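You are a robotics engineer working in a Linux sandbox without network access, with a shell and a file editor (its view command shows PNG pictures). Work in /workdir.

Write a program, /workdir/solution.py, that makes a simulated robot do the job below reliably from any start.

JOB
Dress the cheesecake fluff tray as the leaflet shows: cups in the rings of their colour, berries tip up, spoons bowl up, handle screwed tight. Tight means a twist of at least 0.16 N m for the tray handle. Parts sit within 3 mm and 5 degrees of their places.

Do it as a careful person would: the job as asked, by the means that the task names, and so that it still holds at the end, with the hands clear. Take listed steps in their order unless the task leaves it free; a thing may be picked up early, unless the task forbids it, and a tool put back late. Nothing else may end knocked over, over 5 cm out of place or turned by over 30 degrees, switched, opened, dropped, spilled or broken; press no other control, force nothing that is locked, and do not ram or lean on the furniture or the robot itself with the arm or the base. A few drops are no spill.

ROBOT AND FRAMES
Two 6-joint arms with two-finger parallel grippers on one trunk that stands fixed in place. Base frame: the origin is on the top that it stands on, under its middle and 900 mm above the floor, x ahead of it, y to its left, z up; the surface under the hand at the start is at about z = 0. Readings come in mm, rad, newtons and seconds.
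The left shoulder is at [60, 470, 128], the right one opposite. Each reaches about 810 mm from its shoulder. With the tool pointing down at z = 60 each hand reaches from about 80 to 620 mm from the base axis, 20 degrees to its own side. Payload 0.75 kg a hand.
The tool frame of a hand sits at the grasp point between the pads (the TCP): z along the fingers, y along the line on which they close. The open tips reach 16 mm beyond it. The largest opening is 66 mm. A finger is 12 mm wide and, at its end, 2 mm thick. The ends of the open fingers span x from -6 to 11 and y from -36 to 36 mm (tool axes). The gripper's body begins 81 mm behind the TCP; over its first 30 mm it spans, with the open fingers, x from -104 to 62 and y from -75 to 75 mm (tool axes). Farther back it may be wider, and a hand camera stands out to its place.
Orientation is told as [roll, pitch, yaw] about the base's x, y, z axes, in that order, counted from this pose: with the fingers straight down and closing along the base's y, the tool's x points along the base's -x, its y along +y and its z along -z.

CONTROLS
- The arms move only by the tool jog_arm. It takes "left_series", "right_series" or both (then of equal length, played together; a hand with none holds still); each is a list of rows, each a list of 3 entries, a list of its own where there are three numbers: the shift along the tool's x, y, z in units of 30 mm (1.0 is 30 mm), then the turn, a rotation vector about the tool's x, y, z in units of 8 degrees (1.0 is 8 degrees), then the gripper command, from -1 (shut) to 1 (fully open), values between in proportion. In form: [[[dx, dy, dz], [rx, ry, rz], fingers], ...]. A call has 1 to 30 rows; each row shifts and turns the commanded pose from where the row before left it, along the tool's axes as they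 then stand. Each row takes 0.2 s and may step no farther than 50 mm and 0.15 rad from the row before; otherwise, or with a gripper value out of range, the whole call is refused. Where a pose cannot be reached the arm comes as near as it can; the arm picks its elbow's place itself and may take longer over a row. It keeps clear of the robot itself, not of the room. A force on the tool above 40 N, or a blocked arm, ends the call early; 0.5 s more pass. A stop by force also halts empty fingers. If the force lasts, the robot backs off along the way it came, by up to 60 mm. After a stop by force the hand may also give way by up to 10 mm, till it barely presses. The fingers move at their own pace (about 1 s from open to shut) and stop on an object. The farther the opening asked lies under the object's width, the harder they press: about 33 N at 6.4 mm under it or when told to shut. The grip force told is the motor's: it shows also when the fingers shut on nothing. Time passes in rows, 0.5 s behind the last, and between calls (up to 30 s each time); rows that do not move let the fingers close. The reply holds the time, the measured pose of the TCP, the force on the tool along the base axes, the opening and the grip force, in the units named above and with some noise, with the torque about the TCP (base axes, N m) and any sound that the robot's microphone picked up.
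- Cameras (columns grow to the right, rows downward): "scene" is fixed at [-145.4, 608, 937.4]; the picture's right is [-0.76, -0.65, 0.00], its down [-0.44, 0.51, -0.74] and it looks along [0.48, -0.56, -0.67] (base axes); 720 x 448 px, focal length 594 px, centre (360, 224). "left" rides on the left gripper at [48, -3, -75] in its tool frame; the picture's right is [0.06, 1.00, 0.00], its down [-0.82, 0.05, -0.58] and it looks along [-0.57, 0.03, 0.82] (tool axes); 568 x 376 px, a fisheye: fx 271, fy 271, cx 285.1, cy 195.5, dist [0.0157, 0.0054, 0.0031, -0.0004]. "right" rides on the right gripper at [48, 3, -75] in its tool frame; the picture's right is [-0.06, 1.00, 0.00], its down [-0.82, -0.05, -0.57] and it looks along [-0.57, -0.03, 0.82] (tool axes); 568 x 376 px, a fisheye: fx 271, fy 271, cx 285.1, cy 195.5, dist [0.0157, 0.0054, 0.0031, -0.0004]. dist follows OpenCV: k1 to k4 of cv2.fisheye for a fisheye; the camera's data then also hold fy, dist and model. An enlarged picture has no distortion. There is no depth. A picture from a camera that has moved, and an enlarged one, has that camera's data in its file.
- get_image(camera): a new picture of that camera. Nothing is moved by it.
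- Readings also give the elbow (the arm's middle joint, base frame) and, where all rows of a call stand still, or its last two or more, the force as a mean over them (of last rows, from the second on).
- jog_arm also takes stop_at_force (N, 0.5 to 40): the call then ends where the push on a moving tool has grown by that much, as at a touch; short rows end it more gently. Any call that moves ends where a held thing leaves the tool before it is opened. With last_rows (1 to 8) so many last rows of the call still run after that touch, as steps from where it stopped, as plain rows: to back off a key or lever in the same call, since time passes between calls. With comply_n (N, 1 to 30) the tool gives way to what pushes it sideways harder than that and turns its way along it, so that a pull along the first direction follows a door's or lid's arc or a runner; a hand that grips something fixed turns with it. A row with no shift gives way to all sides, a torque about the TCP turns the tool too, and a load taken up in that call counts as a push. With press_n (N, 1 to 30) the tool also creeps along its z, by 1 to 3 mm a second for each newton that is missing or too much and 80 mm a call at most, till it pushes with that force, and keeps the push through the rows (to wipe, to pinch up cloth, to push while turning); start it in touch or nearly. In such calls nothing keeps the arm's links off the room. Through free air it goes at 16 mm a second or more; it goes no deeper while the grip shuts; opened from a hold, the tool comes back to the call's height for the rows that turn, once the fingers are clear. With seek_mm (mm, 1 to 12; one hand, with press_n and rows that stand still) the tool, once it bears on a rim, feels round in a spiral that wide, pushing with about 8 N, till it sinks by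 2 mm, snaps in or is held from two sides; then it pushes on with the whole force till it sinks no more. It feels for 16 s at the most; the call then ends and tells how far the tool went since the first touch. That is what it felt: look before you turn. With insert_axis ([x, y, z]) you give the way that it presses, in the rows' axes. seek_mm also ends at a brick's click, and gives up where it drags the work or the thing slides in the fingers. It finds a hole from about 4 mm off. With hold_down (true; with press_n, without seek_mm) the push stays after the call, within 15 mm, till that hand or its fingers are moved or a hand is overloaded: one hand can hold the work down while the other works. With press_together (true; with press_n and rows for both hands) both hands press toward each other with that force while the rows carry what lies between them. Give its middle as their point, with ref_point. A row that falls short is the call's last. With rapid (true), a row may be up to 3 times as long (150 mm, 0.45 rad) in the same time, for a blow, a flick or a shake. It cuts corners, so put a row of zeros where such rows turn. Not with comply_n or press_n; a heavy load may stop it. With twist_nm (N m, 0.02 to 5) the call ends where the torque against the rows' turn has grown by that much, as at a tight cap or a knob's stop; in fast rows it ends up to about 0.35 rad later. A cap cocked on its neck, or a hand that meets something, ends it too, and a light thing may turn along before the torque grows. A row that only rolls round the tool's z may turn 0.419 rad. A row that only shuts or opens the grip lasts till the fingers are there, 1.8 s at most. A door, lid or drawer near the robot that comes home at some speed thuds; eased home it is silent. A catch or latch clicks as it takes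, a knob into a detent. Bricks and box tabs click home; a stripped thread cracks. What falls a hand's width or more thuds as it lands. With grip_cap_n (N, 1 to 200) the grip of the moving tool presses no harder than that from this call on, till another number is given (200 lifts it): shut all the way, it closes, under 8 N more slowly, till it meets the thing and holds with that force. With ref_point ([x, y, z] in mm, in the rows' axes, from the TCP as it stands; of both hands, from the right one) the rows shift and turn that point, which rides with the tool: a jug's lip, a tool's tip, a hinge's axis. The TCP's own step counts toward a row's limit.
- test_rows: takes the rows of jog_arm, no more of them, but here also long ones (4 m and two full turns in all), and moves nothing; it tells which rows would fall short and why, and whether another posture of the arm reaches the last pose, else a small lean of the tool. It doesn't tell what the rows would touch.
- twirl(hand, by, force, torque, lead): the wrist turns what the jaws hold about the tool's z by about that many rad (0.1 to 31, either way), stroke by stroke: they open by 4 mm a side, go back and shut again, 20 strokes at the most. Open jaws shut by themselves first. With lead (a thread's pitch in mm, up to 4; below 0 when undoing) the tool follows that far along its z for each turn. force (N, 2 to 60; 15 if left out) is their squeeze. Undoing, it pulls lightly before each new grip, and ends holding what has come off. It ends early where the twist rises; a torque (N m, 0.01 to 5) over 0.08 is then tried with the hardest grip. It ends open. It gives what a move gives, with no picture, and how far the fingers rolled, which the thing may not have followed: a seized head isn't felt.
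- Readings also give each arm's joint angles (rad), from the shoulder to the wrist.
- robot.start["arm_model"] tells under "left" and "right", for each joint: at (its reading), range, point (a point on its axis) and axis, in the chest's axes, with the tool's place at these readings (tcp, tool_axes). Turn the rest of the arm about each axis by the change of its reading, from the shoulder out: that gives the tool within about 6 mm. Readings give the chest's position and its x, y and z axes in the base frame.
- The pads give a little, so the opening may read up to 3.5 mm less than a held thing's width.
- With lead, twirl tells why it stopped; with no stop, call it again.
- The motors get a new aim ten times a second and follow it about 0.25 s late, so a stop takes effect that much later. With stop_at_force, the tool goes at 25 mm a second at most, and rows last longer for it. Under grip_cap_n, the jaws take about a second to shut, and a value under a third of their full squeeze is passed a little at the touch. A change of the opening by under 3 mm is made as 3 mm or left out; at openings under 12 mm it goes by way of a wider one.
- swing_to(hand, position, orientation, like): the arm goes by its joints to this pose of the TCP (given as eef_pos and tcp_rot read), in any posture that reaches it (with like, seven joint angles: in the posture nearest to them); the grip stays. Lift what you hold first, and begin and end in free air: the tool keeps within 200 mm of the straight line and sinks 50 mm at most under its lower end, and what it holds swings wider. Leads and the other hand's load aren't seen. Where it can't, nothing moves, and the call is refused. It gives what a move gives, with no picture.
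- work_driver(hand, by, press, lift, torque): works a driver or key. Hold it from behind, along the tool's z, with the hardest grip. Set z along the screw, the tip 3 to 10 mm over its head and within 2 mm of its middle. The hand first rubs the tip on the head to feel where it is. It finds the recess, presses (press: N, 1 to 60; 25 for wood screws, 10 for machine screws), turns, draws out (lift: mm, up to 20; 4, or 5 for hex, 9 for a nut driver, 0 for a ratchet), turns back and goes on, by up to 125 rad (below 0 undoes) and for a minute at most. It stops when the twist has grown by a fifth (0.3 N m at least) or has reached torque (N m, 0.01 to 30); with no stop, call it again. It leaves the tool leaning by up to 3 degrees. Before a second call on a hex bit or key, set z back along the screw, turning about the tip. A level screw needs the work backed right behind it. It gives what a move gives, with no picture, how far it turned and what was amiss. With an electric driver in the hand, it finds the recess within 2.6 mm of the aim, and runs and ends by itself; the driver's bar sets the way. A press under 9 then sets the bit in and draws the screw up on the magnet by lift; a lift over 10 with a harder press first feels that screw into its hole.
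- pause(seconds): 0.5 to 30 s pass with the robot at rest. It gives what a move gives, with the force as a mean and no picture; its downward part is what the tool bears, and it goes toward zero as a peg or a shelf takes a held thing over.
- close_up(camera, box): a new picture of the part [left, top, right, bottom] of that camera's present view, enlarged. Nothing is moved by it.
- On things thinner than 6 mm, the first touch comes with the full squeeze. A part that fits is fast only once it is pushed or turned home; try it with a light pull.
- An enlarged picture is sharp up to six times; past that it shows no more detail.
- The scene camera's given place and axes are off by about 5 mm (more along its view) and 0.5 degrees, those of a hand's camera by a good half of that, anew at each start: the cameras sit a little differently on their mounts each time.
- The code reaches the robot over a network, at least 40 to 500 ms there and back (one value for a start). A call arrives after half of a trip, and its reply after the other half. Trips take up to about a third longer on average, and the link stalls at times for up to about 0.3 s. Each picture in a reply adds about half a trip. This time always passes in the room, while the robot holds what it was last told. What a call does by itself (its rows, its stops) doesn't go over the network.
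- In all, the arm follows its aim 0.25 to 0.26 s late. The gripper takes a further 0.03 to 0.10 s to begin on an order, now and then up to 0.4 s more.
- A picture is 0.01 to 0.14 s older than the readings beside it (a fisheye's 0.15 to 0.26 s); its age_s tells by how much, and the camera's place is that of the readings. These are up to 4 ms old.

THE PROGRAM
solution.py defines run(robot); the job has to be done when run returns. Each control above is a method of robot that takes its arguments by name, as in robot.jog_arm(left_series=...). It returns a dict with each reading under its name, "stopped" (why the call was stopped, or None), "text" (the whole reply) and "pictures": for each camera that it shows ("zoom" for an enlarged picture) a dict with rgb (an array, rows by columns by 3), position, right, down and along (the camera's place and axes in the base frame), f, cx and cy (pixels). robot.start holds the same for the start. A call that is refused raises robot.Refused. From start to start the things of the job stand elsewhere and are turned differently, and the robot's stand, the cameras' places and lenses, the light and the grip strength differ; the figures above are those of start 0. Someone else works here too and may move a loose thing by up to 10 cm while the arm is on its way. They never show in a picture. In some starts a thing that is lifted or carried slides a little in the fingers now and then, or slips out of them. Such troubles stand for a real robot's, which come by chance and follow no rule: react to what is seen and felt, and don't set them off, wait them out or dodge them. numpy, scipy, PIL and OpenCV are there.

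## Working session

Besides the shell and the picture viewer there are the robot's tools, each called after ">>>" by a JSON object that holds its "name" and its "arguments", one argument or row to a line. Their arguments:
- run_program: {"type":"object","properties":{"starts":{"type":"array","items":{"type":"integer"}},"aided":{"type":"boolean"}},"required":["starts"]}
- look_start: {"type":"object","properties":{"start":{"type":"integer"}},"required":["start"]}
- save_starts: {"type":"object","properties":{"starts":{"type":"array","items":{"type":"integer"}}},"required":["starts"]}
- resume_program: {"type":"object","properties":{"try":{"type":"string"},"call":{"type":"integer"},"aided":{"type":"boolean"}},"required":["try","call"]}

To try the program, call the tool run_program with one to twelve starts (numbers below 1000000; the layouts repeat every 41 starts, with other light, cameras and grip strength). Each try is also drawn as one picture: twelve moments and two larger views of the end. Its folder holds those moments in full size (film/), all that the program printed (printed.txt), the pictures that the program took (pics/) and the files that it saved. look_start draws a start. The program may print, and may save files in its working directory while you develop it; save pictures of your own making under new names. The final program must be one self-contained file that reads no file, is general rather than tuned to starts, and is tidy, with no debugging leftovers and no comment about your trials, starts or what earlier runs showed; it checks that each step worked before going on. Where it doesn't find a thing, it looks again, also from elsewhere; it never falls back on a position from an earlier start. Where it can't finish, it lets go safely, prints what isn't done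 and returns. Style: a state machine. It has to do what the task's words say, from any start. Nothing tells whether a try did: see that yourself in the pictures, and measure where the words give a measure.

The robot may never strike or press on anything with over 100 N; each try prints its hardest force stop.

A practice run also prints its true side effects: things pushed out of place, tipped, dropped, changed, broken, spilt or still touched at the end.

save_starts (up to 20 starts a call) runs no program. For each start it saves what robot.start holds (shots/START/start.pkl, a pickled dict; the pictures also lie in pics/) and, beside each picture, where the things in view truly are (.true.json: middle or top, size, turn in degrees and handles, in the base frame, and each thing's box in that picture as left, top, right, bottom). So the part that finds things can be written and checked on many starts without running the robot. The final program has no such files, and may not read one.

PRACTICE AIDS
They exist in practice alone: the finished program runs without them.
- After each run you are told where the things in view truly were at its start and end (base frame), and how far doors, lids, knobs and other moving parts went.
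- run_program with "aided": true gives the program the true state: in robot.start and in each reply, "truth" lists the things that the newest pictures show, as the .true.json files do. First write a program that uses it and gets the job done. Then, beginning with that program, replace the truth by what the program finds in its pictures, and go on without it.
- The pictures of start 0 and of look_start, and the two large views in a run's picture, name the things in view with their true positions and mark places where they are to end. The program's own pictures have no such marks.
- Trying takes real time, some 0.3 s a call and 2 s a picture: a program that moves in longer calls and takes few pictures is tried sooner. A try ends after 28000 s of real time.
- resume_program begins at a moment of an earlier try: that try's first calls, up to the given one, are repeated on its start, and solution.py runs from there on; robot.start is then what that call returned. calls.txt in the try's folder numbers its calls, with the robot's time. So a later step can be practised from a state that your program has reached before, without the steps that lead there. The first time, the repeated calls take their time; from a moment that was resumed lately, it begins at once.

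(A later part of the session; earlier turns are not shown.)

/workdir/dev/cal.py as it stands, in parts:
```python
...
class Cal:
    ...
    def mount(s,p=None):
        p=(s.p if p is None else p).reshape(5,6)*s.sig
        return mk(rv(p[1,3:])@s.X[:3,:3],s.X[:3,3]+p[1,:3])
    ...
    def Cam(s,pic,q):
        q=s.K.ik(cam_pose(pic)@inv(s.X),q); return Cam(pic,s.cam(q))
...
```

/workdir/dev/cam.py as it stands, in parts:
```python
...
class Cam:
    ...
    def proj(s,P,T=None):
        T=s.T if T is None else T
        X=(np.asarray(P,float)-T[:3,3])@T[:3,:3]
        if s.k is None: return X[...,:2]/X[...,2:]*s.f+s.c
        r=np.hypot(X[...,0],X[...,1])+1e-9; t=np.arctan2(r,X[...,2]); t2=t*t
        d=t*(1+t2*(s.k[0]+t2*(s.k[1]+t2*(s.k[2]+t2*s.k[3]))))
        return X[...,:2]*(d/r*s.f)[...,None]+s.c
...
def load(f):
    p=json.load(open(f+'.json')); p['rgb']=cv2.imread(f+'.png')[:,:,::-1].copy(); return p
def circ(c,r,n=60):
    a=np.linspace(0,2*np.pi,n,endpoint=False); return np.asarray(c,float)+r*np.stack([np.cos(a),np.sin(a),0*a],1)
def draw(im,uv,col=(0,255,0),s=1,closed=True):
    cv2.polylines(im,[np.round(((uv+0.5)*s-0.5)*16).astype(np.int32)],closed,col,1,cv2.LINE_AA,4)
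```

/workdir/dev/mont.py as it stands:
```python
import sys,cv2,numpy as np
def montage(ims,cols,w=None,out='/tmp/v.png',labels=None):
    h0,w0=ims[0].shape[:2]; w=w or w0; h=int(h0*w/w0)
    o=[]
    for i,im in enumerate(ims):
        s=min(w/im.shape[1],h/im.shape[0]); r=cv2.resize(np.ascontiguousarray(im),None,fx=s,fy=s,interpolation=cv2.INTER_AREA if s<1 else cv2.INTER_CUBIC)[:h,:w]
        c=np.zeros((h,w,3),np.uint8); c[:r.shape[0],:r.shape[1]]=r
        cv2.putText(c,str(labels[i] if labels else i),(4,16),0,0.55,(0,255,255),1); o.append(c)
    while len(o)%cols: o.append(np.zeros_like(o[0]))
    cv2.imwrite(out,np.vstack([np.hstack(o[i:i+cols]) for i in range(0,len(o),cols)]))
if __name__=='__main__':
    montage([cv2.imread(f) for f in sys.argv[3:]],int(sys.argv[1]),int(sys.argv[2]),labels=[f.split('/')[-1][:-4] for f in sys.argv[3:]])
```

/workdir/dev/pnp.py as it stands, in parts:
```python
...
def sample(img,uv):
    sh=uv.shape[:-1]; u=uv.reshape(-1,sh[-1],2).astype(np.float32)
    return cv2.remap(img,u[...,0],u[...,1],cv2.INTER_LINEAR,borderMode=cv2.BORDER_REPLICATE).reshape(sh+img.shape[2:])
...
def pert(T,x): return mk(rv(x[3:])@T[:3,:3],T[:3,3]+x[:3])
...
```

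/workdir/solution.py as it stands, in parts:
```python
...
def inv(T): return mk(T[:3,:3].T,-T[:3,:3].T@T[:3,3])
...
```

View /tmp/v.png

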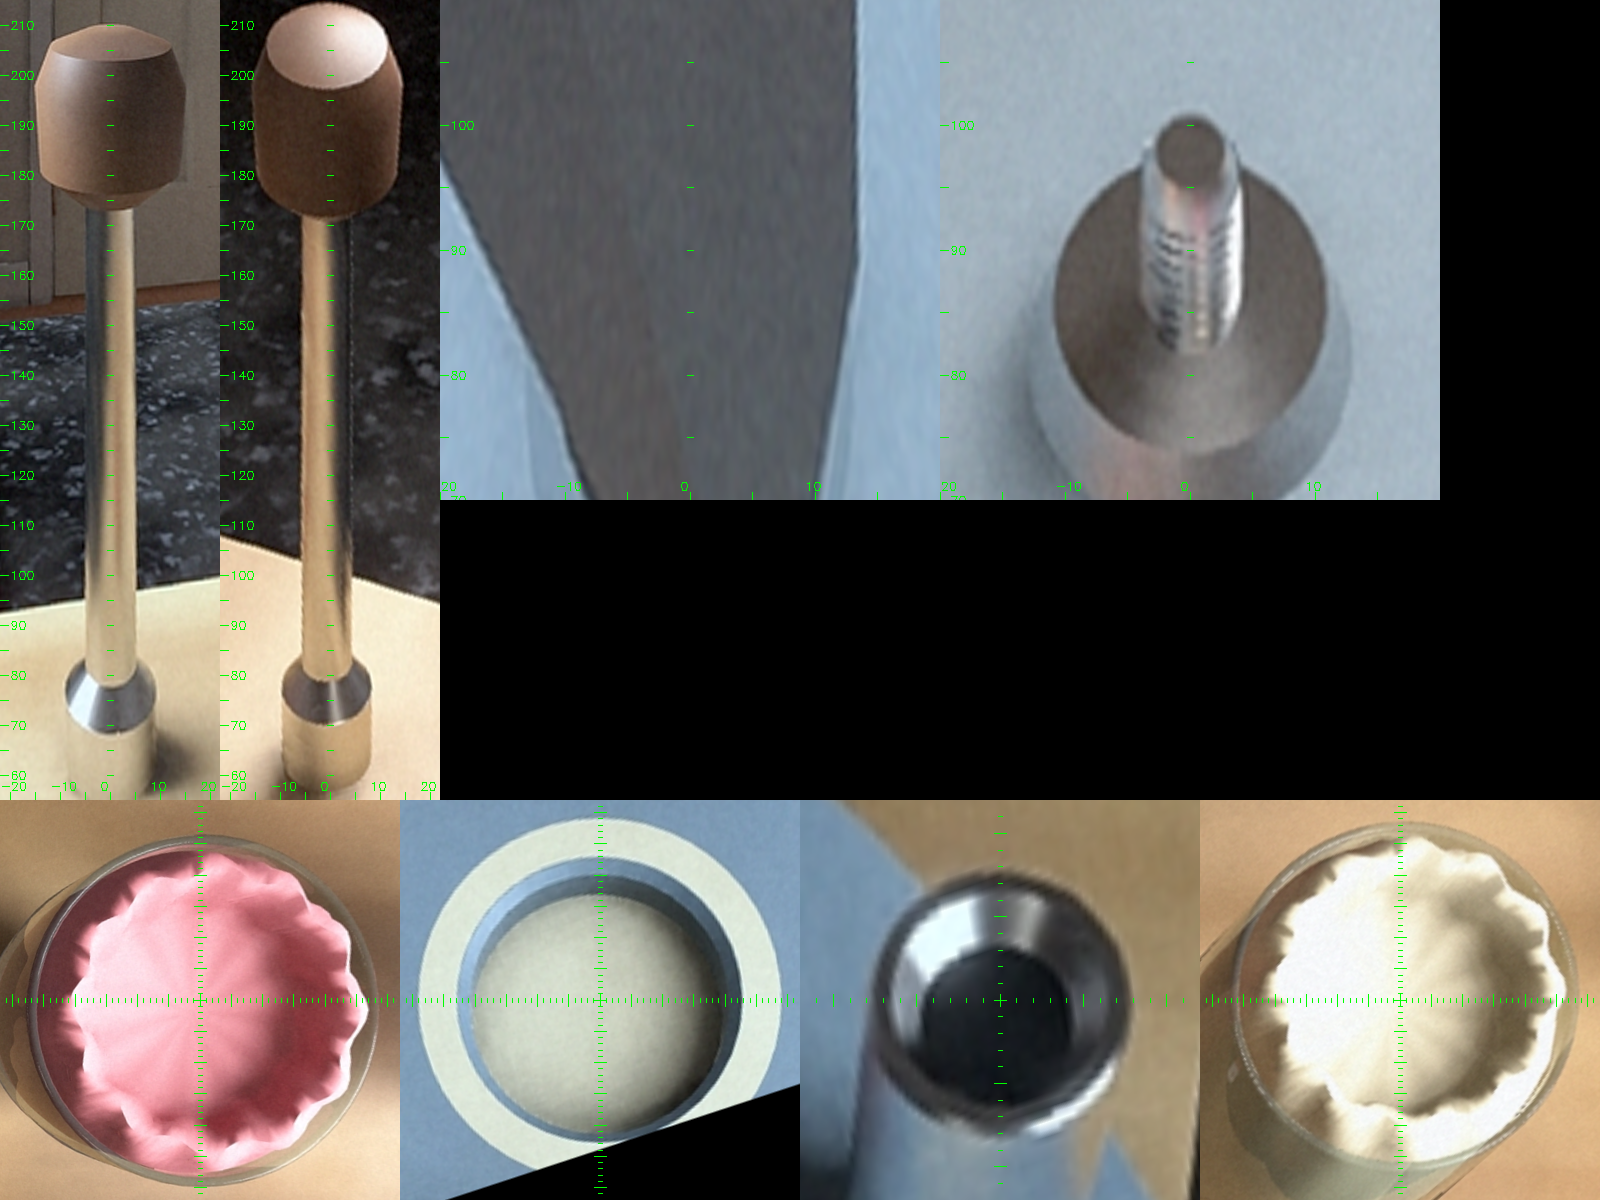

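```bash
cd /workdir/dev; cat > a8.py <<'E'
from cal import *
from mont import montage
np.set_printoptions(precision=3,suppress=True,linewidth=200)
cal,Z=pickle.load(open('z8.pkl','rb'))
L=pickle.load(open('../runs/008_start0/log.pkl','rb'))
F=[r for r in L if r['tag']=='finger']
def fmodel(g,w):
    xB,xA,a1,b1,a2,b2,y0,th=g; out=[]
    for s in(-1,1):
        t=np.linspace(2,30,20)[:,None]
        out.append((np.array([xB,s*(w/2+y0),16])+t*[-a1,s*b1,-1],np.array([-a1,s*b1,-1]),np.array([0,-s,0])))
        t=np.linspace(.15,.85,8)[:,None]
        out.append((np.array([xB,s*(w/2+y0),16])+t*[xA-xB,0,0],np.array([1,0,0]),np.array([0,-s,0])))
        t=np.linspace(2,22,20)[:,None]
        out.append((np.array([xA,s*(w/2+y0+th),16])+t*[a2,s*b2,-1],np.array([a2,s*b2,-1]),np.array([1,0,0.3])))
    return [np.vstack([np.broadcast_to(o[k],o[0].shape) for o in out]) for k in range(3)]
def fedges(C,P,D,N,R):
    uv=C.proj(P);t=C.proj(P+D*.1)-uv;t/=np.linalg.norm(t,axis=1)[:,None];n=np.stack([t[:,1],-t[:,0]],1); n*=np.sign(((C.proj(P+N)-uv)*n).sum(1))[:,None]
    s=np.arange(-R,R+.1,.25);g=uv[:,None]+s[None,:,None]*n[:,None]; f=C.rgb.astype(np.float32).mean(2)
    v=(sample(f,g)+sample(f,g+t[:,None])+sample(f,g-t[:,None]))/3; d=gaussian_filter1d(v,3,axis=1,order=1); i=d.argmax(1); ar=np.arange(len(P))
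    return uv+s[i][:,None]*n,n,(d[ar,i]>2)&(uv.min(1)>3)&(uv.max(1)<564)
g=np.array([-4,6,.36,.085,.25,.47,0,1.]); dx={'left':np.zeros(6),'right':np.zeros(6)}
W=[r['rd'][r['h']+'_width'] for r in F];print(W)
for R in(25,15,8,4,3):
    E=[]
    for r,w in zip(F,W):
        C=Cam(r['pictures']['zoom'],pert(cal[r['h']].mount(),dx[r['h']])); E.append((C,)+fedges(C,*fmodel(g,w),R))
    def res(x):
        o=[]
        for r,w,(C,e,n,ok) in zip(F,W,E):
            d=x[8:14] if r['h']=='left' else x[14:20]
            o.append(((C.proj(fmodel(x[:8],w)[0],pert(cal[r['h']].mount(),d))-e)*n).sum(1)[ok])
        return np.r_[np.concatenate(o),x[8:]/np.tile([.5,.5,1,.003,.003,.005],2)*.5,(x[7]-1)*.3]
    o=least_squares(res,np.r_[g,dx['left'],dx['right']],loss='cauchy',f_scale=R/6,x_scale='jac'); g=o.x[:8];dx={'left':o.x[8:14],'right':o.x[14:]}
    print(np.median(np.abs(o.fun)),g,o.x[8:]*np.tile([1,1,1,57,57,57],2))
ims=[]
for r,w in zip(F,W):
    C=Cam(r['pictures']['zoom'],pert(cal[r['h']].mount(),dx[r['h']])); im=C.rgb[:,:,::-1].copy()
    for p in C.proj(fmodel(g,w)[0]): cv2.circle(im,tuple(int(round(v)) for v in p),1,(0,255,0),-1)
    ims.append(im)
montage(ims[:3],3,480)
print(cal['left'].X,cal['right'].X)
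E
python3 a8.py
```

```text
[65.9, 33.0, 9.9, 65.9, 33.0, 9.9]
0.27024896238405116 [-0.643  9.652  0.37   0.104  0.165  0.553 -0.054  1.018] [-0.085 -0.437  0.669 -0.17   0.401 -0.219  0.085  0.294  1.037  0.026 -0.133  0.23 ]
0.1975489066850412 [-0.904  9.233  0.361  0.102  0.187  0.474 -0.073  1.678] [ 0.132 -0.358  1.011 -0.133  0.083 -0.193 -0.132  0.245  0.798 -0.004 -0.082  0.221]
0.22527278017715816 [-0.871  9.242  0.361  0.102  0.191  0.467 -0.08   1.657] [ 0.133 -0.289  1.048 -0.099  0.085 -0.17  -0.133  0.236  0.796 -0.013 -0.078  0.223]
0.2304115708515187 [-0.84   9.204  0.363  0.102  0.194  0.456 -0.085  1.803] [ 0.166 -0.262  1.122 -0.083  0.053 -0.163 -0.166  0.235  0.786 -0.011 -0.049  0.22 ]
0.21834069676013956 [-0.828  9.234  0.363  0.102  0.19   0.467 -0.087  1.725] [ 0.172 -0.266  1.128 -0.085  0.047 -0.161 -0.172  0.268  0.771 -0.001 -0.048  0.236]
[[  0.061  -0.817  -0.574  47.773]
 [  0.998   0.049   0.035  -3.145]
 [ -0.001  -0.575   0.818 -75.167]
 [  0.      0.      0.      1.   ]] [[ -0.059  -0.817  -0.574  48.451]
 [  0.998  -0.048  -0.035   2.625]
 [  0.001  -0.575   0.818 -75.025]
 [  0.      0.      0.      1.   ]]
```

View /tmp/v.png

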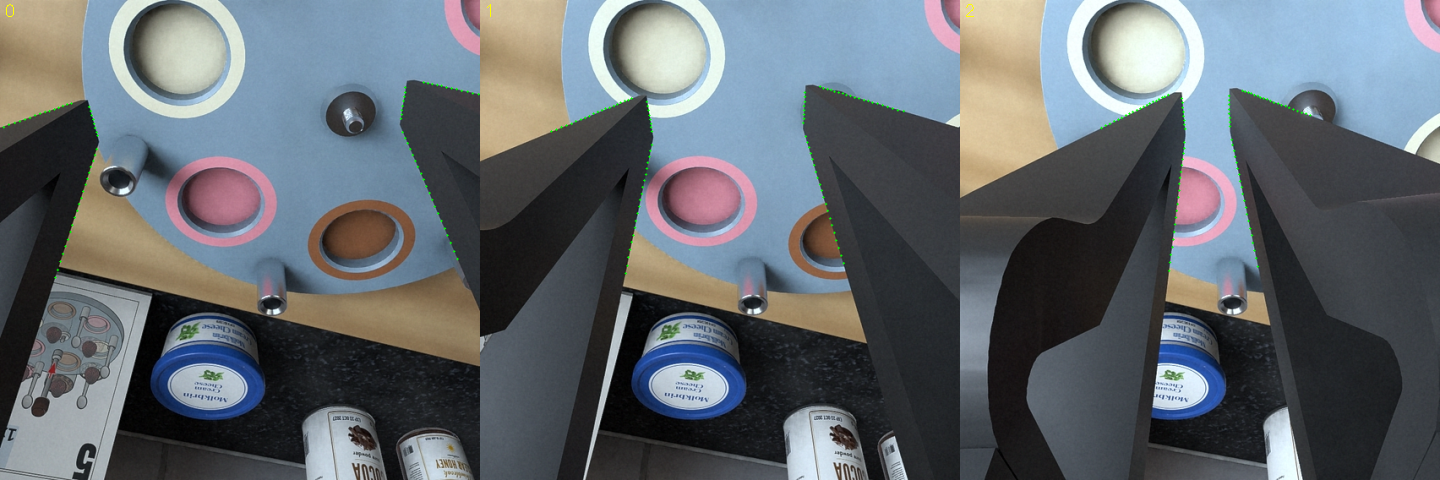

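```bash
cd /workdir/dev; cat > a9.py <<'E'
from cal import *
from mont import montage
ims=[]
for s in (22,18,23,25):
    C=Cam(pickle.load(open(f'../shots/{s}/start.pkl','rb'))['pictures']['scene']); im=(255*(C.rgb[:,:,::-1]/255)**.7).astype(np.uint8).copy()
    for y,col in((-600,(0,255,0)),(-700,(0,255,255))):
        for z in (0,200): draw(im,C.proj([[x,y,z] for x in range(-100,701,100)]),col,closed=False)
        for x in (0,300,600): draw(im,C.proj([[x,y,0],[x,y,200]]),col,closed=False)
    draw(im,C.proj([[520,0,0],[520,-400,0],[600,-400,250],[600,0,250]]),(255,0,255))
    draw(im,C.proj(circ([30,0,0],55)),(255,255,0))
    ims.append(im)
montage(ims,2,720)
E
python3 a9.py
```

```text
(no output)
```

View /tmp/v.png

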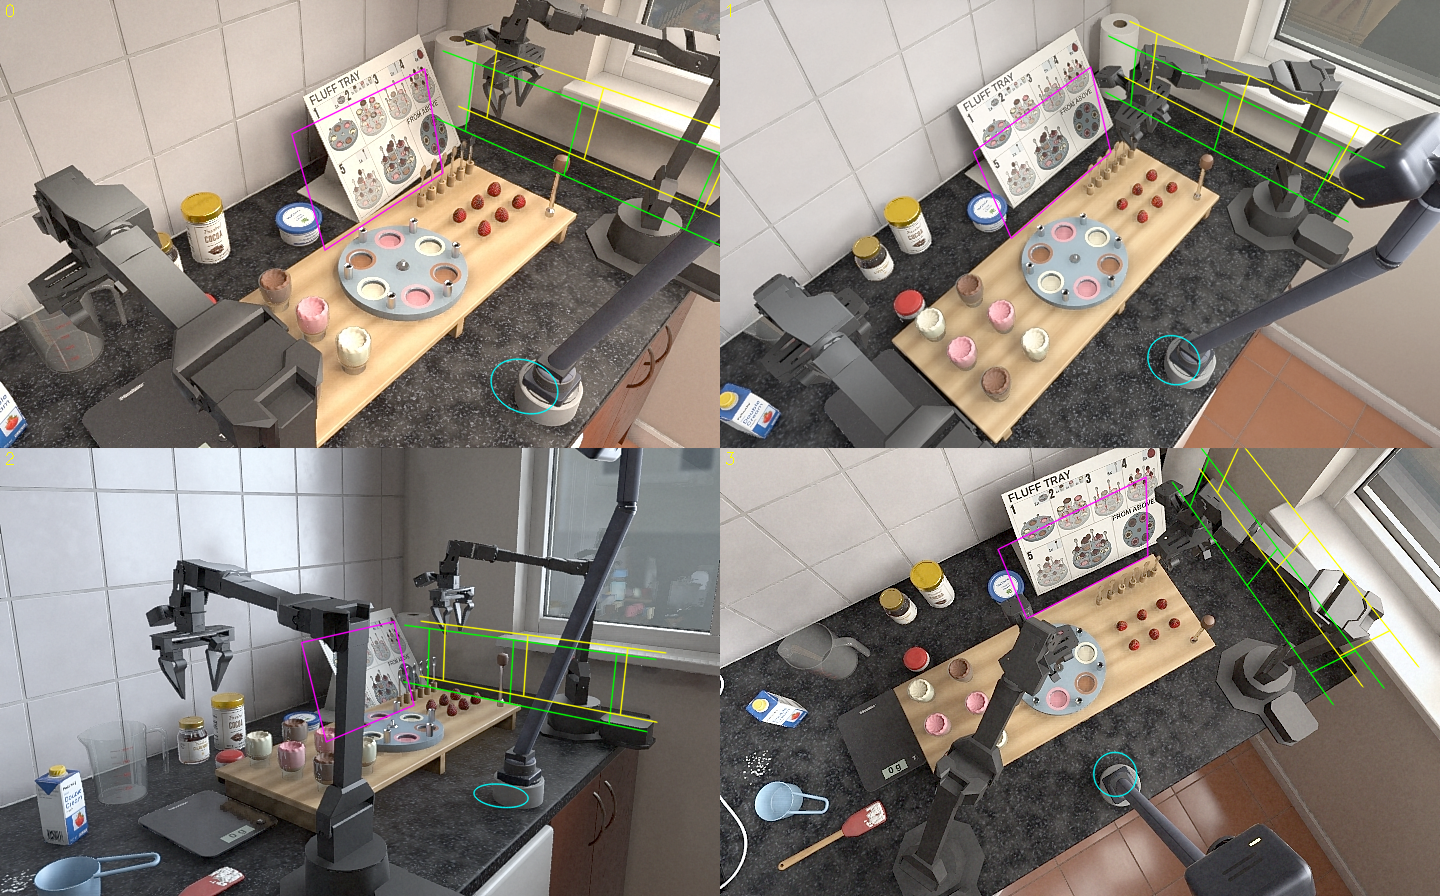

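```bash
mkdir -p /workdir/src && cd /workdir/src; cat > 10_geometry.py <<'E'
import cv2
import numpy as np
from scipy.ndimage import gaussian_filter1d
from scipy.spatial.transform import Rotation

UP = np.array([0.0, 0.0, 1.0])
HAND_DOWN = np.diag([-1.0, 1.0, -1.0])


class Trouble(Exception):
    """A step did not work and cannot be put right where it stands."""


# ---------------------------------------------------------------- geometry

def rot(vector):
    return cv2.Rodrigues(np.asarray(vector, float))[0]


def rotvec(matrix):
    return Rotation.from_matrix(matrix).as_rotvec()


def frame(position, rotation=None):
    pose = np.eye(4)
    pose[:3, 3] = position
    if rotation is not None:
        pose[:3, :3] = rotation
    return pose


def invert(pose):
    return frame(-pose[:3, :3].T @ pose[:3, 3], pose[:3, :3].T)


def apply(pose, points):
    return np.asarray(points, float) @ pose[:3, :3].T + pose[:3, 3]


def nudge(pose, twist):
    """The pose shifted by twist[:3] and turned about its own origin by twist[3:]."""
    return frame(pose[:3, 3] + twist[:3], rot(twist[3:]) @ pose[:3, :3])


def shifted(pose, by):
    return frame(pose[:3, 3] + by, pose[:3, :3])


def difference(pose, origin):
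    """The twist that nudges origin into pose."""
    return np.r_[pose[:3, 3] - origin[:3, 3], rotvec(pose[:3, :3] @ origin[:3, :3].T)]


def unit(vectors):
    return vectors / (np.linalg.norm(vectors, axis=-1, keepdims=True) + 1e-12)


def heading(angle):
    return np.stack([np.cos(angle), np.sin(angle), np.zeros_like(angle)], -1)


def bearing(vector):
    return np.arctan2(vector[1], vector[0])


def wrap(angle):
    return (angle + np.pi) % (2 * np.pi) - np.pi


def span(a, b):
    """Distance in plan."""
    return float(np.hypot(a[0] - b[0], a[1] - b[1]))


def around(count):
    return heading(np.arange(count) * 2 * np.pi / count)


def hand_rotation(azimuth, tilt):
    """Fingers leaning by tilt from straight down toward azimuth, closing level."""
    return rot(UP * azimuth) @ rot([0.0, -tilt, 0.0]) @ HAND_DOWN


def orthonormal(columns):
    u, _, vt = np.linalg.svd(np.array(columns, float).T)
    return u @ vt


def lever(offset):
    """Maps a twist about a point to the same twist about a point offset from it."""
    matrix = np.eye(6)
    matrix[:3, 3:] = np.cross(np.eye(3), offset).T
    return matrix


E
cat > 20_view.py <<'E'
# ---------------------------------------------------------------- pictures

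def camera_frame(picture):
    return frame(picture["position"], orthonormal([picture["right"], picture["down"], picture["along"]]))


class View:
    """A picture together with the pose of the camera that took it."""

    def __init__(self, picture, pose):
        self.rgb = np.asarray(picture["rgb"], np.float32)
        self.pose = pose
        self.focal = picture["f"]
        self.centre = np.array([picture["cx"], picture["cy"]]) - 0.5
        self.fisheye = np.array(picture["dist"]) if picture.get("model") == "fisheye" else None
        self.size = np.array(self.rgb.shape[1::-1])

    @property
    def eye(self):
        return self.pose[:3, 3]

    def _stretch(self, angle):
        return 1 + np.polyval(np.r_[self.fisheye[::-1], 0.0], angle ** 2)

    def project(self, points):
        local = (np.asarray(points, float) - self.eye) @ self.pose[:3, :3]
        if self.fisheye is None:
            return local[..., :2] / np.maximum(local[..., 2:], 1e-3) * self.focal + self.centre
        radius = np.hypot(local[..., 0], local[..., 1]) + 1e-9
        angle = np.minimum(np.arctan2(radius, local[..., 2]), 1.8)
        return local[..., :2] * (angle * self._stretch(angle) / radius * self.focal)[..., None] + self.centre

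    def ray(self, pixels):
        flat = (np.asarray(pixels, float) - self.centre) / self.focal
        radius = np.linalg.norm(flat, axis=-1, keepdims=True) + 1e-9
        angle = np.arctan(radius)
        if self.fisheye is not None:
            for _ in range(6):
                angle = radius / self._stretch(angle)
        return np.concatenate([flat * np.sin(angle) / radius, np.cos(angle)], -1) @ self.pose[:3, :3].T

    def hit(self, pixels, height):
        ray = self.ray(pixels)
        return self.eye + ray * ((height - self.eye[2]) / np.minimum(ray[..., 2:], -1e-3))

    def contains(self, pixels, margin=4):
        inside = np.all((pixels >= margin) & (pixels <= self.size - 1 - margin), -1)
        if self.fisheye is not None:
            inside &= np.linalg.norm(pixels - self.centre, axis=-1) < 1.06 * self.focal
        return inside

    def colours(self, pixels, image=None):
        image = self.rgb if image is None else image
        grid = np.asarray(pixels, np.float32).reshape(-1, pixels.shape[-2], 2)
        values = cv2.remap(image, grid, None, cv2.INTER_LINEAR, borderMode=cv2.BORDER_REPLICATE)
        return values.reshape(pixels.shape[:-1] + image.shape[2:])

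    def scale(self, point):
        """Pixels per millimetre at a point."""
        return self.focal / np.linalg.norm(point - self.eye)


class Profiles:
    """The colours of a picture along short lines across a model's curves."""

    STEP = 0.5
    PAD = 8

    def __init__(self, view, points, tangents, outward, reach):
        self.points = points
        self.origin = view.project(points)
        along = unit(view.project(points + 0.1 * tangents) - self.origin)
        self.normal = np.stack([along[:, 1], -along[:, 0]], 1)
        side = np.sum((view.project(points + 0.1 * outward) - self.origin) * self.normal, 1)
        self.normal *= np.where(side < 0, -1.0, 1.0)[:, None]
        steps = int(np.ceil(reach / self.STEP)) + self.PAD
        self.offsets = np.arange(-steps, steps + 1) * self.STEP
        line = self.origin[:, None] + self.offsets[:, None] * self.normal[:, None]
        self.rgb = sum(view.colours(line + k * along[:, None]) for k in (-1, 0, 1)) / 3
        self.in_view = view.contains(self.origin, 6)
        self.taper = np.exp(-0.3 * (self.offsets / reach) ** 2)
        self.taper[:self.PAD] = self.taper[-self.PAD:] = 0

    def slope(self, values):
        """How much the values rise outward across an edge."""
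        return gaussian_filter1d(values, 2, axis=1, order=1) * 5

    def best(self, strength):
        """The strongest edge of each line: its pixel, its strength, the colours inside and outside."""
        rows = np.arange(len(strength))
        index = np.clip((strength * self.taper).argmax(1), self.PAD, len(self.offsets) - 1 - self.PAD)
        near = self.rgb[rows[:, None], index[:, None] + np.arange(-5, 6)]
        inside, outside = near[:, 0], near[:, -1]
        step = outside - inside
        share = np.einsum("nkc,nc->nk", near - inside[:, None], step) / (np.sum(step ** 2, 1)[:, None] + 1e-6)
        shift = np.clip(5.5 - np.clip(share, -0.3, 1.3).sum(1), -2.5, 2.5) * self.STEP
        pixels = self.origin + (self.offsets[index] + shift)[:, None] * self.normal
        return pixels, strength[rows, index], inside, outside


def align(view, pose, points, pixels, normals, spread, prior):
    """Moves a rigid model, about the origin of pose, till its points fall on the edges found for them.

    prior holds the expected size of each part of the twist. Gives the new pose, the
    misfit of each point in pixels and the information matrix of the twist.
    """
    local = apply(invert(pose), points)
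    start, stiffness = pose, np.diag(1 / np.asarray(prior, float) ** 2)
    for _ in range(8):
        world = apply(pose, local)
        seen = view.project(world)
        misfit = np.sum((pixels - seen) * normals, 1)
        gradient = np.stack([np.sum((view.project(world + 0.01 * axis) - seen) * normals, 1) / 0.01
                             for axis in np.eye(3)], 1)
        jacobian = np.hstack([gradient, np.cross(world - pose[:3, 3], gradient)])
        weighted = jacobian.T / (spread ** 2 + misfit ** 2)
        information = weighted @ jacobian
        pull = weighted @ misfit - stiffness @ difference(pose, start)
        pose = nudge(pose, np.linalg.solve(information + stiffness, pull))
    return pose, misfit, information


def warmth(rgb):
    return np.log((rgb[..., 0] + 12) / (rgb[..., 2] + 12))


E
cat > 30_arm.py <<'E'
# ---------------------------------------------------------------- the arms

PINCH = np.array([3.7, 0.0, 13.0])     # where the fingertips bear on a thing, tool frame
FULL_OPENING = 65.9
WRIST_TO_TCP = 200.0


class Chain:
    """An arm as its motors see it, and the errors by which the real arm differs from that."""

    # joint zeros, base shift and turn, camera shift and turn, bending under the hand's weight
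    EXPECTED = np.r_[0.02, 0.01, 0.015, 0.05, 0.04, 0.04, 15, 15, 8, 0.008, 0.008, 0.1,
                     2.5, 2.5, 2.5, 0.005, 0.005, 0.005, 1e-6, 0.002, 0.003, 0.006, 0.006, 1e-6]

    def __init__(self, start, side):
        model = start["arm_model"][side]
        self.driven = [i for i, axis in enumerate(model["axis"]) if np.any(axis)]
        chest = np.array(start[side + "_eef_pos"]) - model["tcp"]
        self.rest = np.array(model["at"])[self.driven]
        self.limits = np.array(model["range"])[self.driven]
        self.points = np.array(model["point"])[self.driven] + chest
        self.axes = unit(np.array(model["axis"])[self.driven])
        self.tool = frame(model["tcp"] + chest, orthonormal(model["tool_axes"]))
        self.mount = invert(read_pose(start, side)) @ camera_frame(start["pictures"][side])
        self.length = np.linalg.norm(np.diff(self.points[[1, 2, 4]], axis=0), axis=1).sum()
        self.errors = np.zeros(len(self.EXPECTED))

    def nominal(self, angles):
        """Tool pose, Jacobian and joint places for these joint angles."""
        pose, axes, points = np.eye(4), np.empty((6, 3)), np.empty((6, 3))
        for i in range(6):
            axes[i], points[i] = pose[:3, :3] @ self.axes[i], apply(pose, self.points[i])
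            turn = rot(self.axes[i] * (angles[i] - self.rest[i]))
            pose = pose @ frame(self.points[i] - turn @ self.points[i], turn)
        pose = pose @ self.tool
        return pose, np.vstack([np.cross(axes, pose[:3, 3] - points).T, axes.T]), points

    def weight_torques(self, angles):
        pose, jacobian, _ = self.nominal(angles)
        return -0.01 * (lever(-125 * pose[:3, 2]) @ jacobian)[2]

    def real(self, angles):
        """As nominal, for the arm with its errors."""
        bent = angles + self.errors[:6] + self.errors[18:] * self.weight_torques(angles)
        pose, jacobian, points = self.nominal(bent)
        base = nudge(frame(self.points[1]), self.errors[6:12]) @ frame(-self.points[1])
        return base @ pose, np.kron(np.eye(2), base[:3, :3]) @ jacobian, apply(base, points)

    @property
    def shoulder(self):
        return self.points[1] + self.errors[6:9]

    def real_mount(self):
        return nudge(self.mount, self.errors[12:18])

    def solve(self, target, angles, model):
        """The joint angles near these at which the model has the target pose, or None."""
        for _ in range(40):
            pose, jacobian, _ = model(angles)
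            step = np.linalg.solve(jacobian, difference(target, pose))
            largest = np.abs(step).max()
            angles = angles + step * min(1.0, 0.25 / (largest + 1e-12))
            if largest < 2e-4:
                return angles
        return None

    def calibrate(self, sightings, fingers):
        """Fits the errors to camera poses seen at known joint angles and to the camera's pose on the tool.

        Gives how far each sighting lies from the fit, in its own standard deviations.
        """
        trust = np.ones(len(sightings))
        for _ in range(6):
            normal = np.diag(1 / self.EXPECTED ** 2)
            pull = -normal @ self.errors
            misfits = []
            for (angles, seen, information), share in zip(sightings, trust):
                tool, jacobian, _ = self.real(angles)
                camera = tool @ self.real_mount()
                joints = lever(camera[:3, 3] - tool[:3, 3]) @ jacobian
                effect = np.hstack([joints, lever(camera[:3, 3] - self.shoulder), np.kron(np.eye(2), tool[:3, :3]),
                                    joints * self.weight_torques(angles)])
                misfit = difference(seen, camera)
                misfits.append(np.sqrt(misfit @ information @ misfit / 6))
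                normal = normal + share * effect.T @ information @ effect
                pull = pull + share * effect.T @ information @ misfit
            if fingers is not None:
                normal[12:18, 12:18] += fingers[1]
                pull[12:18] += fingers[1] @ difference(fingers[0], self.real_mount())
            self.errors = self.errors + np.linalg.solve(normal, pull)
            misfits = np.array(misfits)
            trust = 1 / (1 + (misfits / max(3.0, 2 * np.median(misfits))) ** 2)
        return misfits


def read_pose(reply, side):
    rotation = Rotation.from_euler("xyz", reply[side + "_tcp_rot"]).as_matrix() @ HAND_DOWN
    return frame(reply[side + "_eef_pos"], rotation)


class Friction:
    """How far each joint trails its command: a bias and a dead band, learnt from the moves made."""

    def __init__(self):
        self.state = np.stack([np.zeros(6), [0.0025, 0.018, 0.007, 0.0025, 0.004, 0.003]], 1)
        self.doubt = np.array([np.diag([0.01, 0.35 * band]) ** 2 for band in self.state[:, 1]])

    def lag(self, side):
        return self.state[:, 0] + side * self.state[:, 1]

    def side(self, lag):
        return np.clip((lag - self.state[:, 0]) / self.state[:, 1], -1, 1)

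    def forget_bias(self):
        self.doubt[:, 0, 0] += 0.01 ** 2

    def learn(self, lag, side, travel):
        for j in range(6):
            self.doubt[j] += np.diag([0.0005 + 0.008 * min(abs(travel[j]), 0.6), 0.0002]) ** 2
            if abs(side[j]) > 0.99 and abs(travel[j]) > 0.0015:
                row = np.array([1.0, side[j]])
                gain = self.doubt[j] @ row / (row @ self.doubt[j] @ row + 0.0018 ** 2)
                self.state[j] += gain * (lag[j] - row @ self.state[j])
                self.doubt[j] -= np.outer(gain, row @ self.doubt[j])
        self.state[:, 1] = np.clip(self.state[:, 1], 0.001, 0.035)


class Arm:
    """Moves one hand to real poses and takes its pictures."""

    def __init__(self, robot, side):
        self.robot, self.side = robot, side
        self.chain, self.friction = Chain(robot.start, side), Friction()
        self.lens = View(robot.start["pictures"][side], np.eye(4))
        self.sightings, self.fingers = [], None
        self.grip = 1.0
        self.angles = self.chain.rest
        self.read(robot.start)
        self.command = self.angles.copy()

    def read(self, reply):
        self.reply = reply
        rough = np.array(reply[self.side + "_joint angles"])[self.chain.driven]
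        self._locate(read_pose(reply, self.side), rough)
        self.opening = reply[self.side + "_width"]

    def _locate(self, pose, rough):
        exact = self.chain.solve(pose, rough, self.chain.nominal)
        self.angles = exact if exact is not None and np.abs(exact - rough).max() < 0.05 else rough

    @property
    def pose(self):
        return self.chain.real(self.angles)[0]

    def _view(self, picture):
        self._locate(camera_frame(picture) @ invert(self.chain.mount), self.angles)
        view = View(picture, self.pose @ self.chain.real_mount())
        view.arm, view.angles, view.hand, view.opening = self, self.angles, self.pose, self.opening
        return view

    def look(self):
        return self._view(self.robot.get_image(camera=self.side)["pictures"][self.side])

    def look_at(self, points, margin=12):
        """An enlarged picture of what lies round these points."""
        self.lens.pose = self.pose @ self.chain.real_mount()
        pixels = self.lens.project(np.atleast_2d(points))
        half = np.clip(np.ptp(pixels, axis=0).max() / 2 + margin, 45, self.lens.size.min() / 2 - 1)
        middle = np.clip((pixels.min(0) + pixels.max(0)) / 2, half, self.lens.size - half)
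        box = [int(v) for v in np.r_[middle - half, middle + half]]
        return self._view(self.robot.close_up(camera=self.side, box=box)["pictures"]["zoom"])

    def trace(self, poses, stride=25.0, angles=None):
        """Joint angles along straight lines through the poses, easing off at the end; None if out of reach."""
        angles = self.angles if angles is None else angles
        here, path = self.chain.real(angles)[0], []
        for goal in poses:
            change = difference(goal, here)
            length = max(np.linalg.norm(change[:3]), 250 * np.linalg.norm(change[3:]), 1e-6)
            marks = list(np.linspace(0, 1, int(np.ceil(length / stride)) + 1)[1:])
            if goal is poses[-1] and length / len(marks) > 6:
                marks.insert(-1, 1 - 0.3 / len(marks))
            for mark in marks:
                angles = self.chain.solve(nudge(here, change * mark), angles, self.chain.real)
                if angles is None or not self.within_limits(angles):
                    return None
                path.append(angles)
            here = goal
        return path

    def within_limits(self, angles):
        low, high = self.chain.limits.T
        points = self.chain.nominal(angles)[2]
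        bend = np.cross(points[2] - points[1], points[4] - points[2]) @ np.cross(UP, points[4] - points[1])
        stretch = np.linalg.norm(points[4] - points[1])
        return np.all((angles > low + 0.04) & (angles < high - 0.04)) and bend > 0 and stretch < self.chain.length - 3

    def _rows(self, commands):
        """Rows for jog_arm, and the joint command that each ends at."""
        rows, ends, last = [], [], self.command
        for command in commands:
            here = self.chain.nominal(last)[0]
            change = difference(self.chain.nominal(command)[0], here)
            parts = int(max(np.linalg.norm(change[:3]) / 45, np.linalg.norm(change[3:]) / 0.135)) + 1
            for part in range(1, parts + 1):
                ends.append(last + (command - last) * part / parts)
                there = self.chain.nominal(ends[-1])[0]
                step = invert(here) @ there
                rows.append([(step[:3, 3] / 30).tolist(), (np.degrees(rotvec(step[:3, :3])) / 8).tolist(), self.grip])
                here = there
            last = command
        return rows, ends

    def _jog(self, rows, **options):
        self.read(self.robot.jog_arm(**{self.side + "_series": rows}, **options))
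        return self.reply["stopped"]

    def follow(self, path, **options):
        """Runs along the joint path with each joint's lag added. Gives why it was stopped, or None."""
        start = previous = self.angles
        side = self.friction.side(self.command - start)
        commands, turned = [], start.copy()
        for angles in path:
            step = angles - previous
            turned = np.where(step * side < 0, previous, turned)
            side = np.clip(side + step / 0.0006, -1, 1)
            commands.append(angles + self.friction.lag(side))
            previous = angles
        rows, ends = self._rows(commands + commands[-1:])
        for first in range(0, len(rows), 30):
            stopped = self._jog(rows[first:first + 30], **options)
            if stopped:
                self.resume()
                return stopped
            self.command = ends[min(first + 30, len(rows)) - 1]
        self.lag_seen = (self.command - self.angles, side, previous - turned)
        return None

    def resume(self):
        """Takes up the command anew after the robot has changed it."""
        self.command = self.angles + self.friction.lag(0.0)
        self.friction.forget_bias()

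    def move(self, *poses, stride=25.0, free=True, **options):
        """Moves through the poses; free tells that nothing is touched on the way."""
        path = self.trace(poses, stride)
        if path is None:
            raise Trouble("the %s arm cannot reach a pose it needs" % self.side)
        stopped = self.follow(path, **options)
        if free and not stopped:
            self.friction.learn(*self.lag_seen)
        return stopped

    def miss(self, target, point=PINCH):
        """How far a point of the tool frame lies from where the target pose would put it."""
        return apply(self.pose, point) - apply(target, point)

    def settle(self, target, point=PINCH, within=0.7, tries=6):
        """Corrects in small steps till the point of the tool frame is where the target pose puts it."""
        for attempt in range(tries):
            if np.linalg.norm(self.miss(target, point)) < within * (1 + 0.12 * attempt):
                break
            self.move(target)
        return np.linalg.norm(self.miss(target, point))

    def set_opening(self, opening, force=200):
        self.grip = float(np.clip(2 * opening / FULL_OPENING - 1, -1, 1))
        rows = [[[0, 0, 0], [0, 0, 0], self.grip]] * 3
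        return self._jog(rows, grip_cap_n=force)


E
cat > 40_tray.py <<'E'
# ---------------------------------------------------------------- the tray and the fingers in a picture

BOARD = 64.0                # height of the board that everything stands on
DECK = BOARD + 18.0         # the tray's upper face
WELL_FLOOR = DECK - 10.0
SLEEVE_TOP = DECK + 28.0
TRAY_RADIUS, RING_RADIUS = 120.0, 29.0
WELLS = 80.0 * around(6)    # tray frame: origin on the deck, x through a vanilla ring
SLEEVES = 104.0 * around(12)[1::2]


def tray_outline():
    """Points of the rings' outer edges and of the deck's rim, with the way to the blue side."""
    spokes, rim = around(48), around(144)
    points = np.vstack([well + RING_RADIUS * spokes for well in WELLS] + [TRAY_RADIUS * rim])
    return points, np.vstack([spokes] * 6 + [-rim]), np.arange(len(points)) >= 6 * len(spokes)


def spot_tray(view):
    """The tray's rough pose from a plan view of the picture, or None."""
    cell, half = 3.0, 150
    ticks = np.arange(-half, half + 1) * cell
    middle = view.hit(view.centre, DECK)
    middle = view.eye + unit(middle - view.eye) * [1, 1, 0] * min(np.linalg.norm(middle - view.eye), 1500) * 0.8
    grid = np.stack(np.meshgrid(ticks + middle[0], ticks + middle[1], [DECK], indexing="ij"), -1)[:, :, 0]
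    pixels = view.project(grid)
    plan = view.colours(pixels)
    lit = view.contains(pixels) & (plan.mean(-1) > 55)
    blue = lit & (warmth(plan) < -0.06) & (warmth(plan) > -0.75)
    evidence = (blue * 1.0 - (lit & (warmth(plan) > 0))).astype(np.float32)
    offsets = np.stack(np.meshgrid(ticks[half - 45:half + 46], ticks[half - 45:half + 46], indexing="ij"), -1)
    best = (0.0, None)
    for angle in np.radians(np.arange(0, 60, 5)):
        wells = WELLS @ rot(UP * angle).T
        ring = np.linalg.norm(offsets[:, :, None] - wells[:, :2], axis=-1).min(-1) < RING_RADIUS
        pattern = np.where(ring, -1.2, np.where(np.linalg.norm(offsets, axis=-1) < TRAY_RADIUS, 1.0, -0.4))
        match = cv2.matchTemplate(evidence, pattern.astype(np.float32), cv2.TM_CCORR) / np.abs(pattern).sum()
        i, j = np.unravel_index(match.argmax(), match.shape)
        if match[i, j] > best[0]:
            best = (match[i, j], frame(grid[i + 45, j + 45], rot(UP * angle)))
    return best[1] if best[0] > 0.33 else None


def fit_tray(view, pose, reaches, prior, hidden=None):
    """Fits the tray's edges in a picture. Gives its pose, the information on that, and the share and count found."""
    points, blue_side, is_rim = tray_outline()
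    for reach in reaches:
        world, outward = apply(pose, points), blue_side @ pose[:3, :3].T
        lines = Profiles(view, world, np.cross(outward, UP), outward, reach)
        pixels, strength, warm, blue = lines.best(-lines.slope(warmth(lines.rgb)))
        expected = lines.in_view & ~(is_rim & (np.sum((world - view.eye) * outward, 1) > 0))
        if hidden is not None:
            expected &= ~hidden(view, world)
        found = (expected & (strength > 0.12) & (warmth(blue) < warmth(warm) - 0.15) & (warmth(blue) < 0.03)
                 & (blue.mean(1) > 45) & (warm.mean(1) > 40))
        if found.sum() < 20:
            return pose, np.zeros((6, 6)), 0.0, 0
        pose, misfit, information = align(view, pose, world[found], pixels[found], lines.normal[found],
                                          max(0.5, reach / 5), prior)
    good = int(np.sum(np.abs(misfit) < 0.8))
    return pose, information, good / expected.sum(), good


def finger_outline(opening):
    """The edges of the fingertips that the hand's camera sees: points, tangents and outward ways, tool frame."""
    parts = []
    for side in (-1, 1):
        y = side * opening / 2
        for corner, tangent, outward, steps in (
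                ([-0.83, y, 15.3], [-0.363, side * 0.102, -1], [0, -side, 0], np.linspace(2, 30, 24)),
                ([-0.83, y, 15.3], [1, 0, 0], [0, -side, 0], np.linspace(2, 8, 6)),
                ([9.23, y + side * 1.65, 15.3], [0.19, side * 0.467, -1], [1, 0, 0.3], np.linspace(2, 22, 24))):
            parts += [(np.array(corner) + step * np.array(tangent), tangent, outward) for step in steps]
    return [np.array(column, float) for column in zip(*parts)]


def fit_fingers(views, mount):
    """The camera's pose on the tool and the information on it, from pictures with the fingers open."""
    points, tangents, outward = finger_outline(views[0].opening)
    blend = View.__new__(View)
    blend.__dict__.update(views[0].__dict__, pose=mount, rgb=np.mean([view.rgb for view in views], 0))
    hand = frame(mount[:3, 3])
    local = points - mount[:3, 3]
    for reach in (18, 8, 3, 2):
        world = apply(hand, local)
        lines = Profiles(blend, world, tangents, outward, reach)
        pixels, strength, _, _ = lines.best(lines.slope(np.log(lines.rgb.mean(-1) + 25)))
        found = strength > 0.1
        hand, misfit, information = align(blend, hand, world[found], pixels[found], lines.normal[found],
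                                          max(0.5, reach / 5), [4, 4, 4, 0.007, 0.007, 0.007])
    if np.sum(np.abs(misfit) < 0.8) < 0.7 * len(points):
        return None
    return frame(mount[:3, 3]) @ invert(hand) @ mount, loosen(information, 0.15, 0.002)


def loosen(information, shift, turn):
    """The information left when an error of this size is added to a pose."""
    extra = np.diag([shift] * 3 + [turn] * 3) ** 2
    return np.linalg.solve(np.eye(6) + information @ extra, information)


def sighting(view, tray, seen, information):
    """Where the camera stood, given that the tray stands at one pose and was seen at another."""
    camera = tray @ invert(seen) @ view.pose
    to_tray = lever(tray[:3, 3] - camera[:3, 3])
    return view.angles, camera, to_tray.T @ loosen(information, 0.12, 0.0007) @ to_tray


E
cat > /workdir/dev/build.sh <<'E'
#!/bin/bash
# build.sh [extra files]  -> solution.py ; also dev/sol.py (library without extras)
cd /workdir; cat src/[0-9]*.py > dev/sol.py; cat src/[0-9]*.py "$@" > solution.py; python3 -m py_compile solution.py && rm -rf __pycache__
E
chmod +x /workdir/dev/build.sh; cd /workdir; dev/build.sh; cd dev; cat > t1.py <<'E'
from sol import *
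import pickle,sys,time
np.set_printoptions(precision=2,suppress=True,linewidth=200)
class R: pass
for run in sys.argv[1:]:
    L=pickle.load(open(f'../runs/{run}/log.pkl','rb')); R.start=L[0]; c=L[0]['truth'][0]['centre']; tray=frame([c[0],c[1],DECK],rot(UP*np.pi/2))
    for h in('right','left'):
        A=Arm(R,h); views=[]; t0=time.time(); sh=[]
        for r in L:
            if r['tag']=='pic' and r['h']==h:
                A.read(r['rd']); v=A._view(r['pictures'][h]); views.append(v)
                p=spot_tray(v)
                if p is None: print('not spotted');continue
                k=np.round(wrap(np.pi/2-bearing(p[:3,0]))/(np.pi/3)); p=p@frame([0,0,0],rot(UP*k*np.pi/3))
                p,I,share,n=fit_tray(v,p,(12,8,4,2,2),[15,15,15,.1,.1,.1]); sh.append(share)
                A.sightings.append(sighting(v,tray,p,I))
        F=fit_fingers(views,A.chain.mount); t1=time.time()
        m=A.chain.calibrate(A.sightings,None); e0=A.chain.errors.copy(); m=A.chain.calibrate(A.sightings,F)
        print(run,h,'t',t1-t0,time.time()-t1,'share',np.array(sh),'\n misfit',m)
        U=np.r_[[57.3]*6,1,1,1,[57.3]*3,1,1,1,[57.3]*9]
        print(' no fingers',e0*U);print(' fingers   ',A.chain.errors*U); print(' F',difference(F[0],A.chain.mount)*U[6:12], np.sqrt(np.diag(np.linalg.inv(F[1])))*U[6:12])
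E
python3 t1.py 006_start0 008_start0 006_start2
```

```text
006_start0 right t 1.5797243118286133 0.13398313522338867 share [0.87 0.85 0.81 0.82 0.92 0.88 0.86 0.9  0.8  0.83 0.84 0.83 0.79 0.85 0.85 0.9  0.88] 
 misfit [0.72 0.52 0.7  0.45 0.66 0.75 1.   0.4  0.8  0.92 0.69 1.11 0.84 1.49 0.57 0.71 0.89]
 no fingers [ 0.    0.13  0.77  0.12  1.22 -0.8   8.   -0.09 -0.06 -0.05 -0.11  0.05 -0.72 -1.56  2.34 -0.14 -0.04  0.    0.   -0.05 -0.08 -0.06 -0.02 -0.  ]
 fingers    [ 0.    0.11  0.75  0.12  1.25 -1.    8.07 -0.06 -0.55 -0.08 -0.1   0.05 -0.78 -1.37  1.98 -0.13 -0.03  0.2   0.   -0.06 -0.09 -0.12 -0.08 -0.  ]
 F [-1.07 -1.05  1.85 -0.01  0.02  0.29] [0.3  0.43 0.25 0.23 0.23 0.16]
006_start0 left t 1.4967939853668213 0.14533448219299316 share [0.75 0.73 0.45 0.65 0.66 0.31 0.75 0.65 0.68 0.75 0.68 0.7  0.57 0.72 0.59 0.74 0.78] 
 misfit [ 0.95  0.95  1.64  0.53  0.73 14.2   1.1   1.21  0.94  0.87  1.11  0.53  1.44  0.82  0.52  0.76  0.61]
 no fingers [-0.05  0.41  0.57  4.02 -2.06  3.12 -6.25  3.57  0.57  0.12 -0.47  1.33 -0.6   0.4   0.47  0.07 -0.08 -0.05  0.   -0.06 -0.09 -0.17 -0.03 -0.  ]
 fingers    [-0.05  0.41  0.54  4.02 -2.05  3.03 -6.26  3.56  0.41  0.13 -0.46  1.33 -0.58  0.32  0.33  0.07 -0.09 -0.14  0.   -0.06 -0.08 -0.19 -0.05 -0.  ]
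 F [-0.64  0.04  0.23 -0.14  0.1  -0.23] [0.3  0.43 0.25 0.23 0.23 0.16]
008_start0 right t 0.9022350311279297 0.07852983474731445 share [0.87 0.81 0.83 0.86 0.87 0.9  0.83 0.84 0.84 0.91] 
 misfit [0.97 0.62 0.96 0.49 0.68 0.52 1.25 0.83 0.74 0.55]
 no fingers [ 0.    0.16  0.4   0.07  1.36 -0.88  7.42  0.23 -1.4   0.03 -0.07  0.   -0.93 -1.55  1.74 -0.13 -0.01  0.    0.   -0.05 -0.01 -0.19 -0.11 -0.  ]
 fingers    [ 0.    0.17  0.4   0.08  1.34 -1.09  7.5   0.21 -1.28  0.07 -0.09  0.01 -0.95 -1.31  1.85 -0.12 -0.    0.23  0.   -0.04 -0.01 -0.16 -0.09 -0.  ]
 F [-1.   -0.7   1.9   0.15 -0.04  0.38] [0.3  0.44 0.25 0.23 0.23 0.16]
008_start0 left t 0.8597352504730225 0.07906174659729004 share [0.79 0.5  0.61 0.31 0.75 0.63 0.72 0.71 0.58 0.69] 
 misfit [ 0.62  0.73  1.22 15.56  0.66  0.78  0.98  0.93  0.99  0.87]
 no fingers [-0.05  0.29  0.44  4.05 -2.05  3.26 -5.3   4.03  0.82  0.15 -0.55  1.21 -0.43  0.62  0.82  0.1  -0.11 -0.06  0.   -0.05 -0.03 -0.29 -0.13  0.  ]
 fingers    [-0.05  0.26  0.43  4.05 -2.    3.16 -5.28  3.8   0.13  0.13 -0.54  1.23 -0.47  0.47  0.41  0.08 -0.1  -0.14  0.   -0.04 -0.03 -0.32 -0.2   0.  ]
 F [-0.78 -0.23  0.23 -0.27  0.18 -0.29] [0.3  0.44 0.25 0.23 0.23 0.16]
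006_start2 right t 1.4621021747589111 0.1139986515045166 share [0.89 0.82 0.82 0.8  0.89 0.85 0.89 0.88 0.79 0.84 0.88 0.82 0.83 0.83 0.84 0.9  0.89] 
 misfit [1.75 0.74 0.97 0.49 0.59 0.99 1.07 0.81 0.67 1.07 0.58 0.6  1.12 1.31 0.49 0.8  0.85]
 no fingers [ 0.04  0.31  0.14 -2.82 -1.15 -1.33 -5.26  1.29 -0.62 -0.39 -0.    0.88  1.21  0.54  0.12  0.1  -0.35 -0.03  0.   -0.05 -0.12 -0.13 -0.04 -0.  ]
 fingers    [ 0.04  0.25  0.04 -2.82 -1.15 -1.55 -5.39  1.24 -0.41 -0.53  0.07  0.87  1.42  0.64  0.02  0.09 -0.39  0.19  0.   -0.05 -0.1  -0.2  -0.07 -0.  ]
 F [ 2.43  0.23  0.07  0.35 -0.18  0.39] [0.31 0.44 0.25 0.23 0.24 0.16]
006_start2 left t 1.2794532775878906 0.11418509483337402 share [0.89 0.82 0.76 0.84 0.87 0.6  0.89 0.79 0.8  0.82 0.83 0.8  0.77 0.84 0.76 0.93 0.88] 
 misfit [0.86 0.41 0.45 0.39 0.36 0.67 0.79 0.98 0.67 0.73 0.46 0.86 1.15 0.91 1.02 0.4  0.7 ]
 no fingers [ 0.03  0.14  0.05 -2.43  0.22  0.36  1.52 -2.5   1.    0.19 -0.19 -0.69 -0.56 -1.28  1.82 -0.27 -0.24  0.01  0.   -0.02  0.07 -0.07 -0.14 -0.  ]
 fingers    [ 0.03  0.12  0.02 -2.42  0.28  0.16  1.68 -2.43  0.31  0.26 -0.14 -0.7  -0.54 -1.52  1.25 -0.28 -0.25 -0.21  0.   -0.03  0.06 -0.19 -0.23 -0.  ]
 F [-0.51 -2.15  1.11 -0.58 -0.03 -0.37] [0.3  0.43 0.25 0.23 0.23 0.16]
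```

```bash
cd /workdir; python3 dev/mont.py 3 568 $(ls runs/008_start0/pics/*_left.png | sed -n '3p;5p;10p'); python3 -c "
import cv2,glob,numpy as np
f=sorted(glob.glob('runs/008_start0/pics/*_left.png'))[4]; im=cv2.imread(f)[:,:,::-1]
print(f,im[100,280],im[60,220],im[130,330])"
```

```text
runs/008_start0/pics/077_left.png [246 254 255] [255 199 208] [196 216 228]
```

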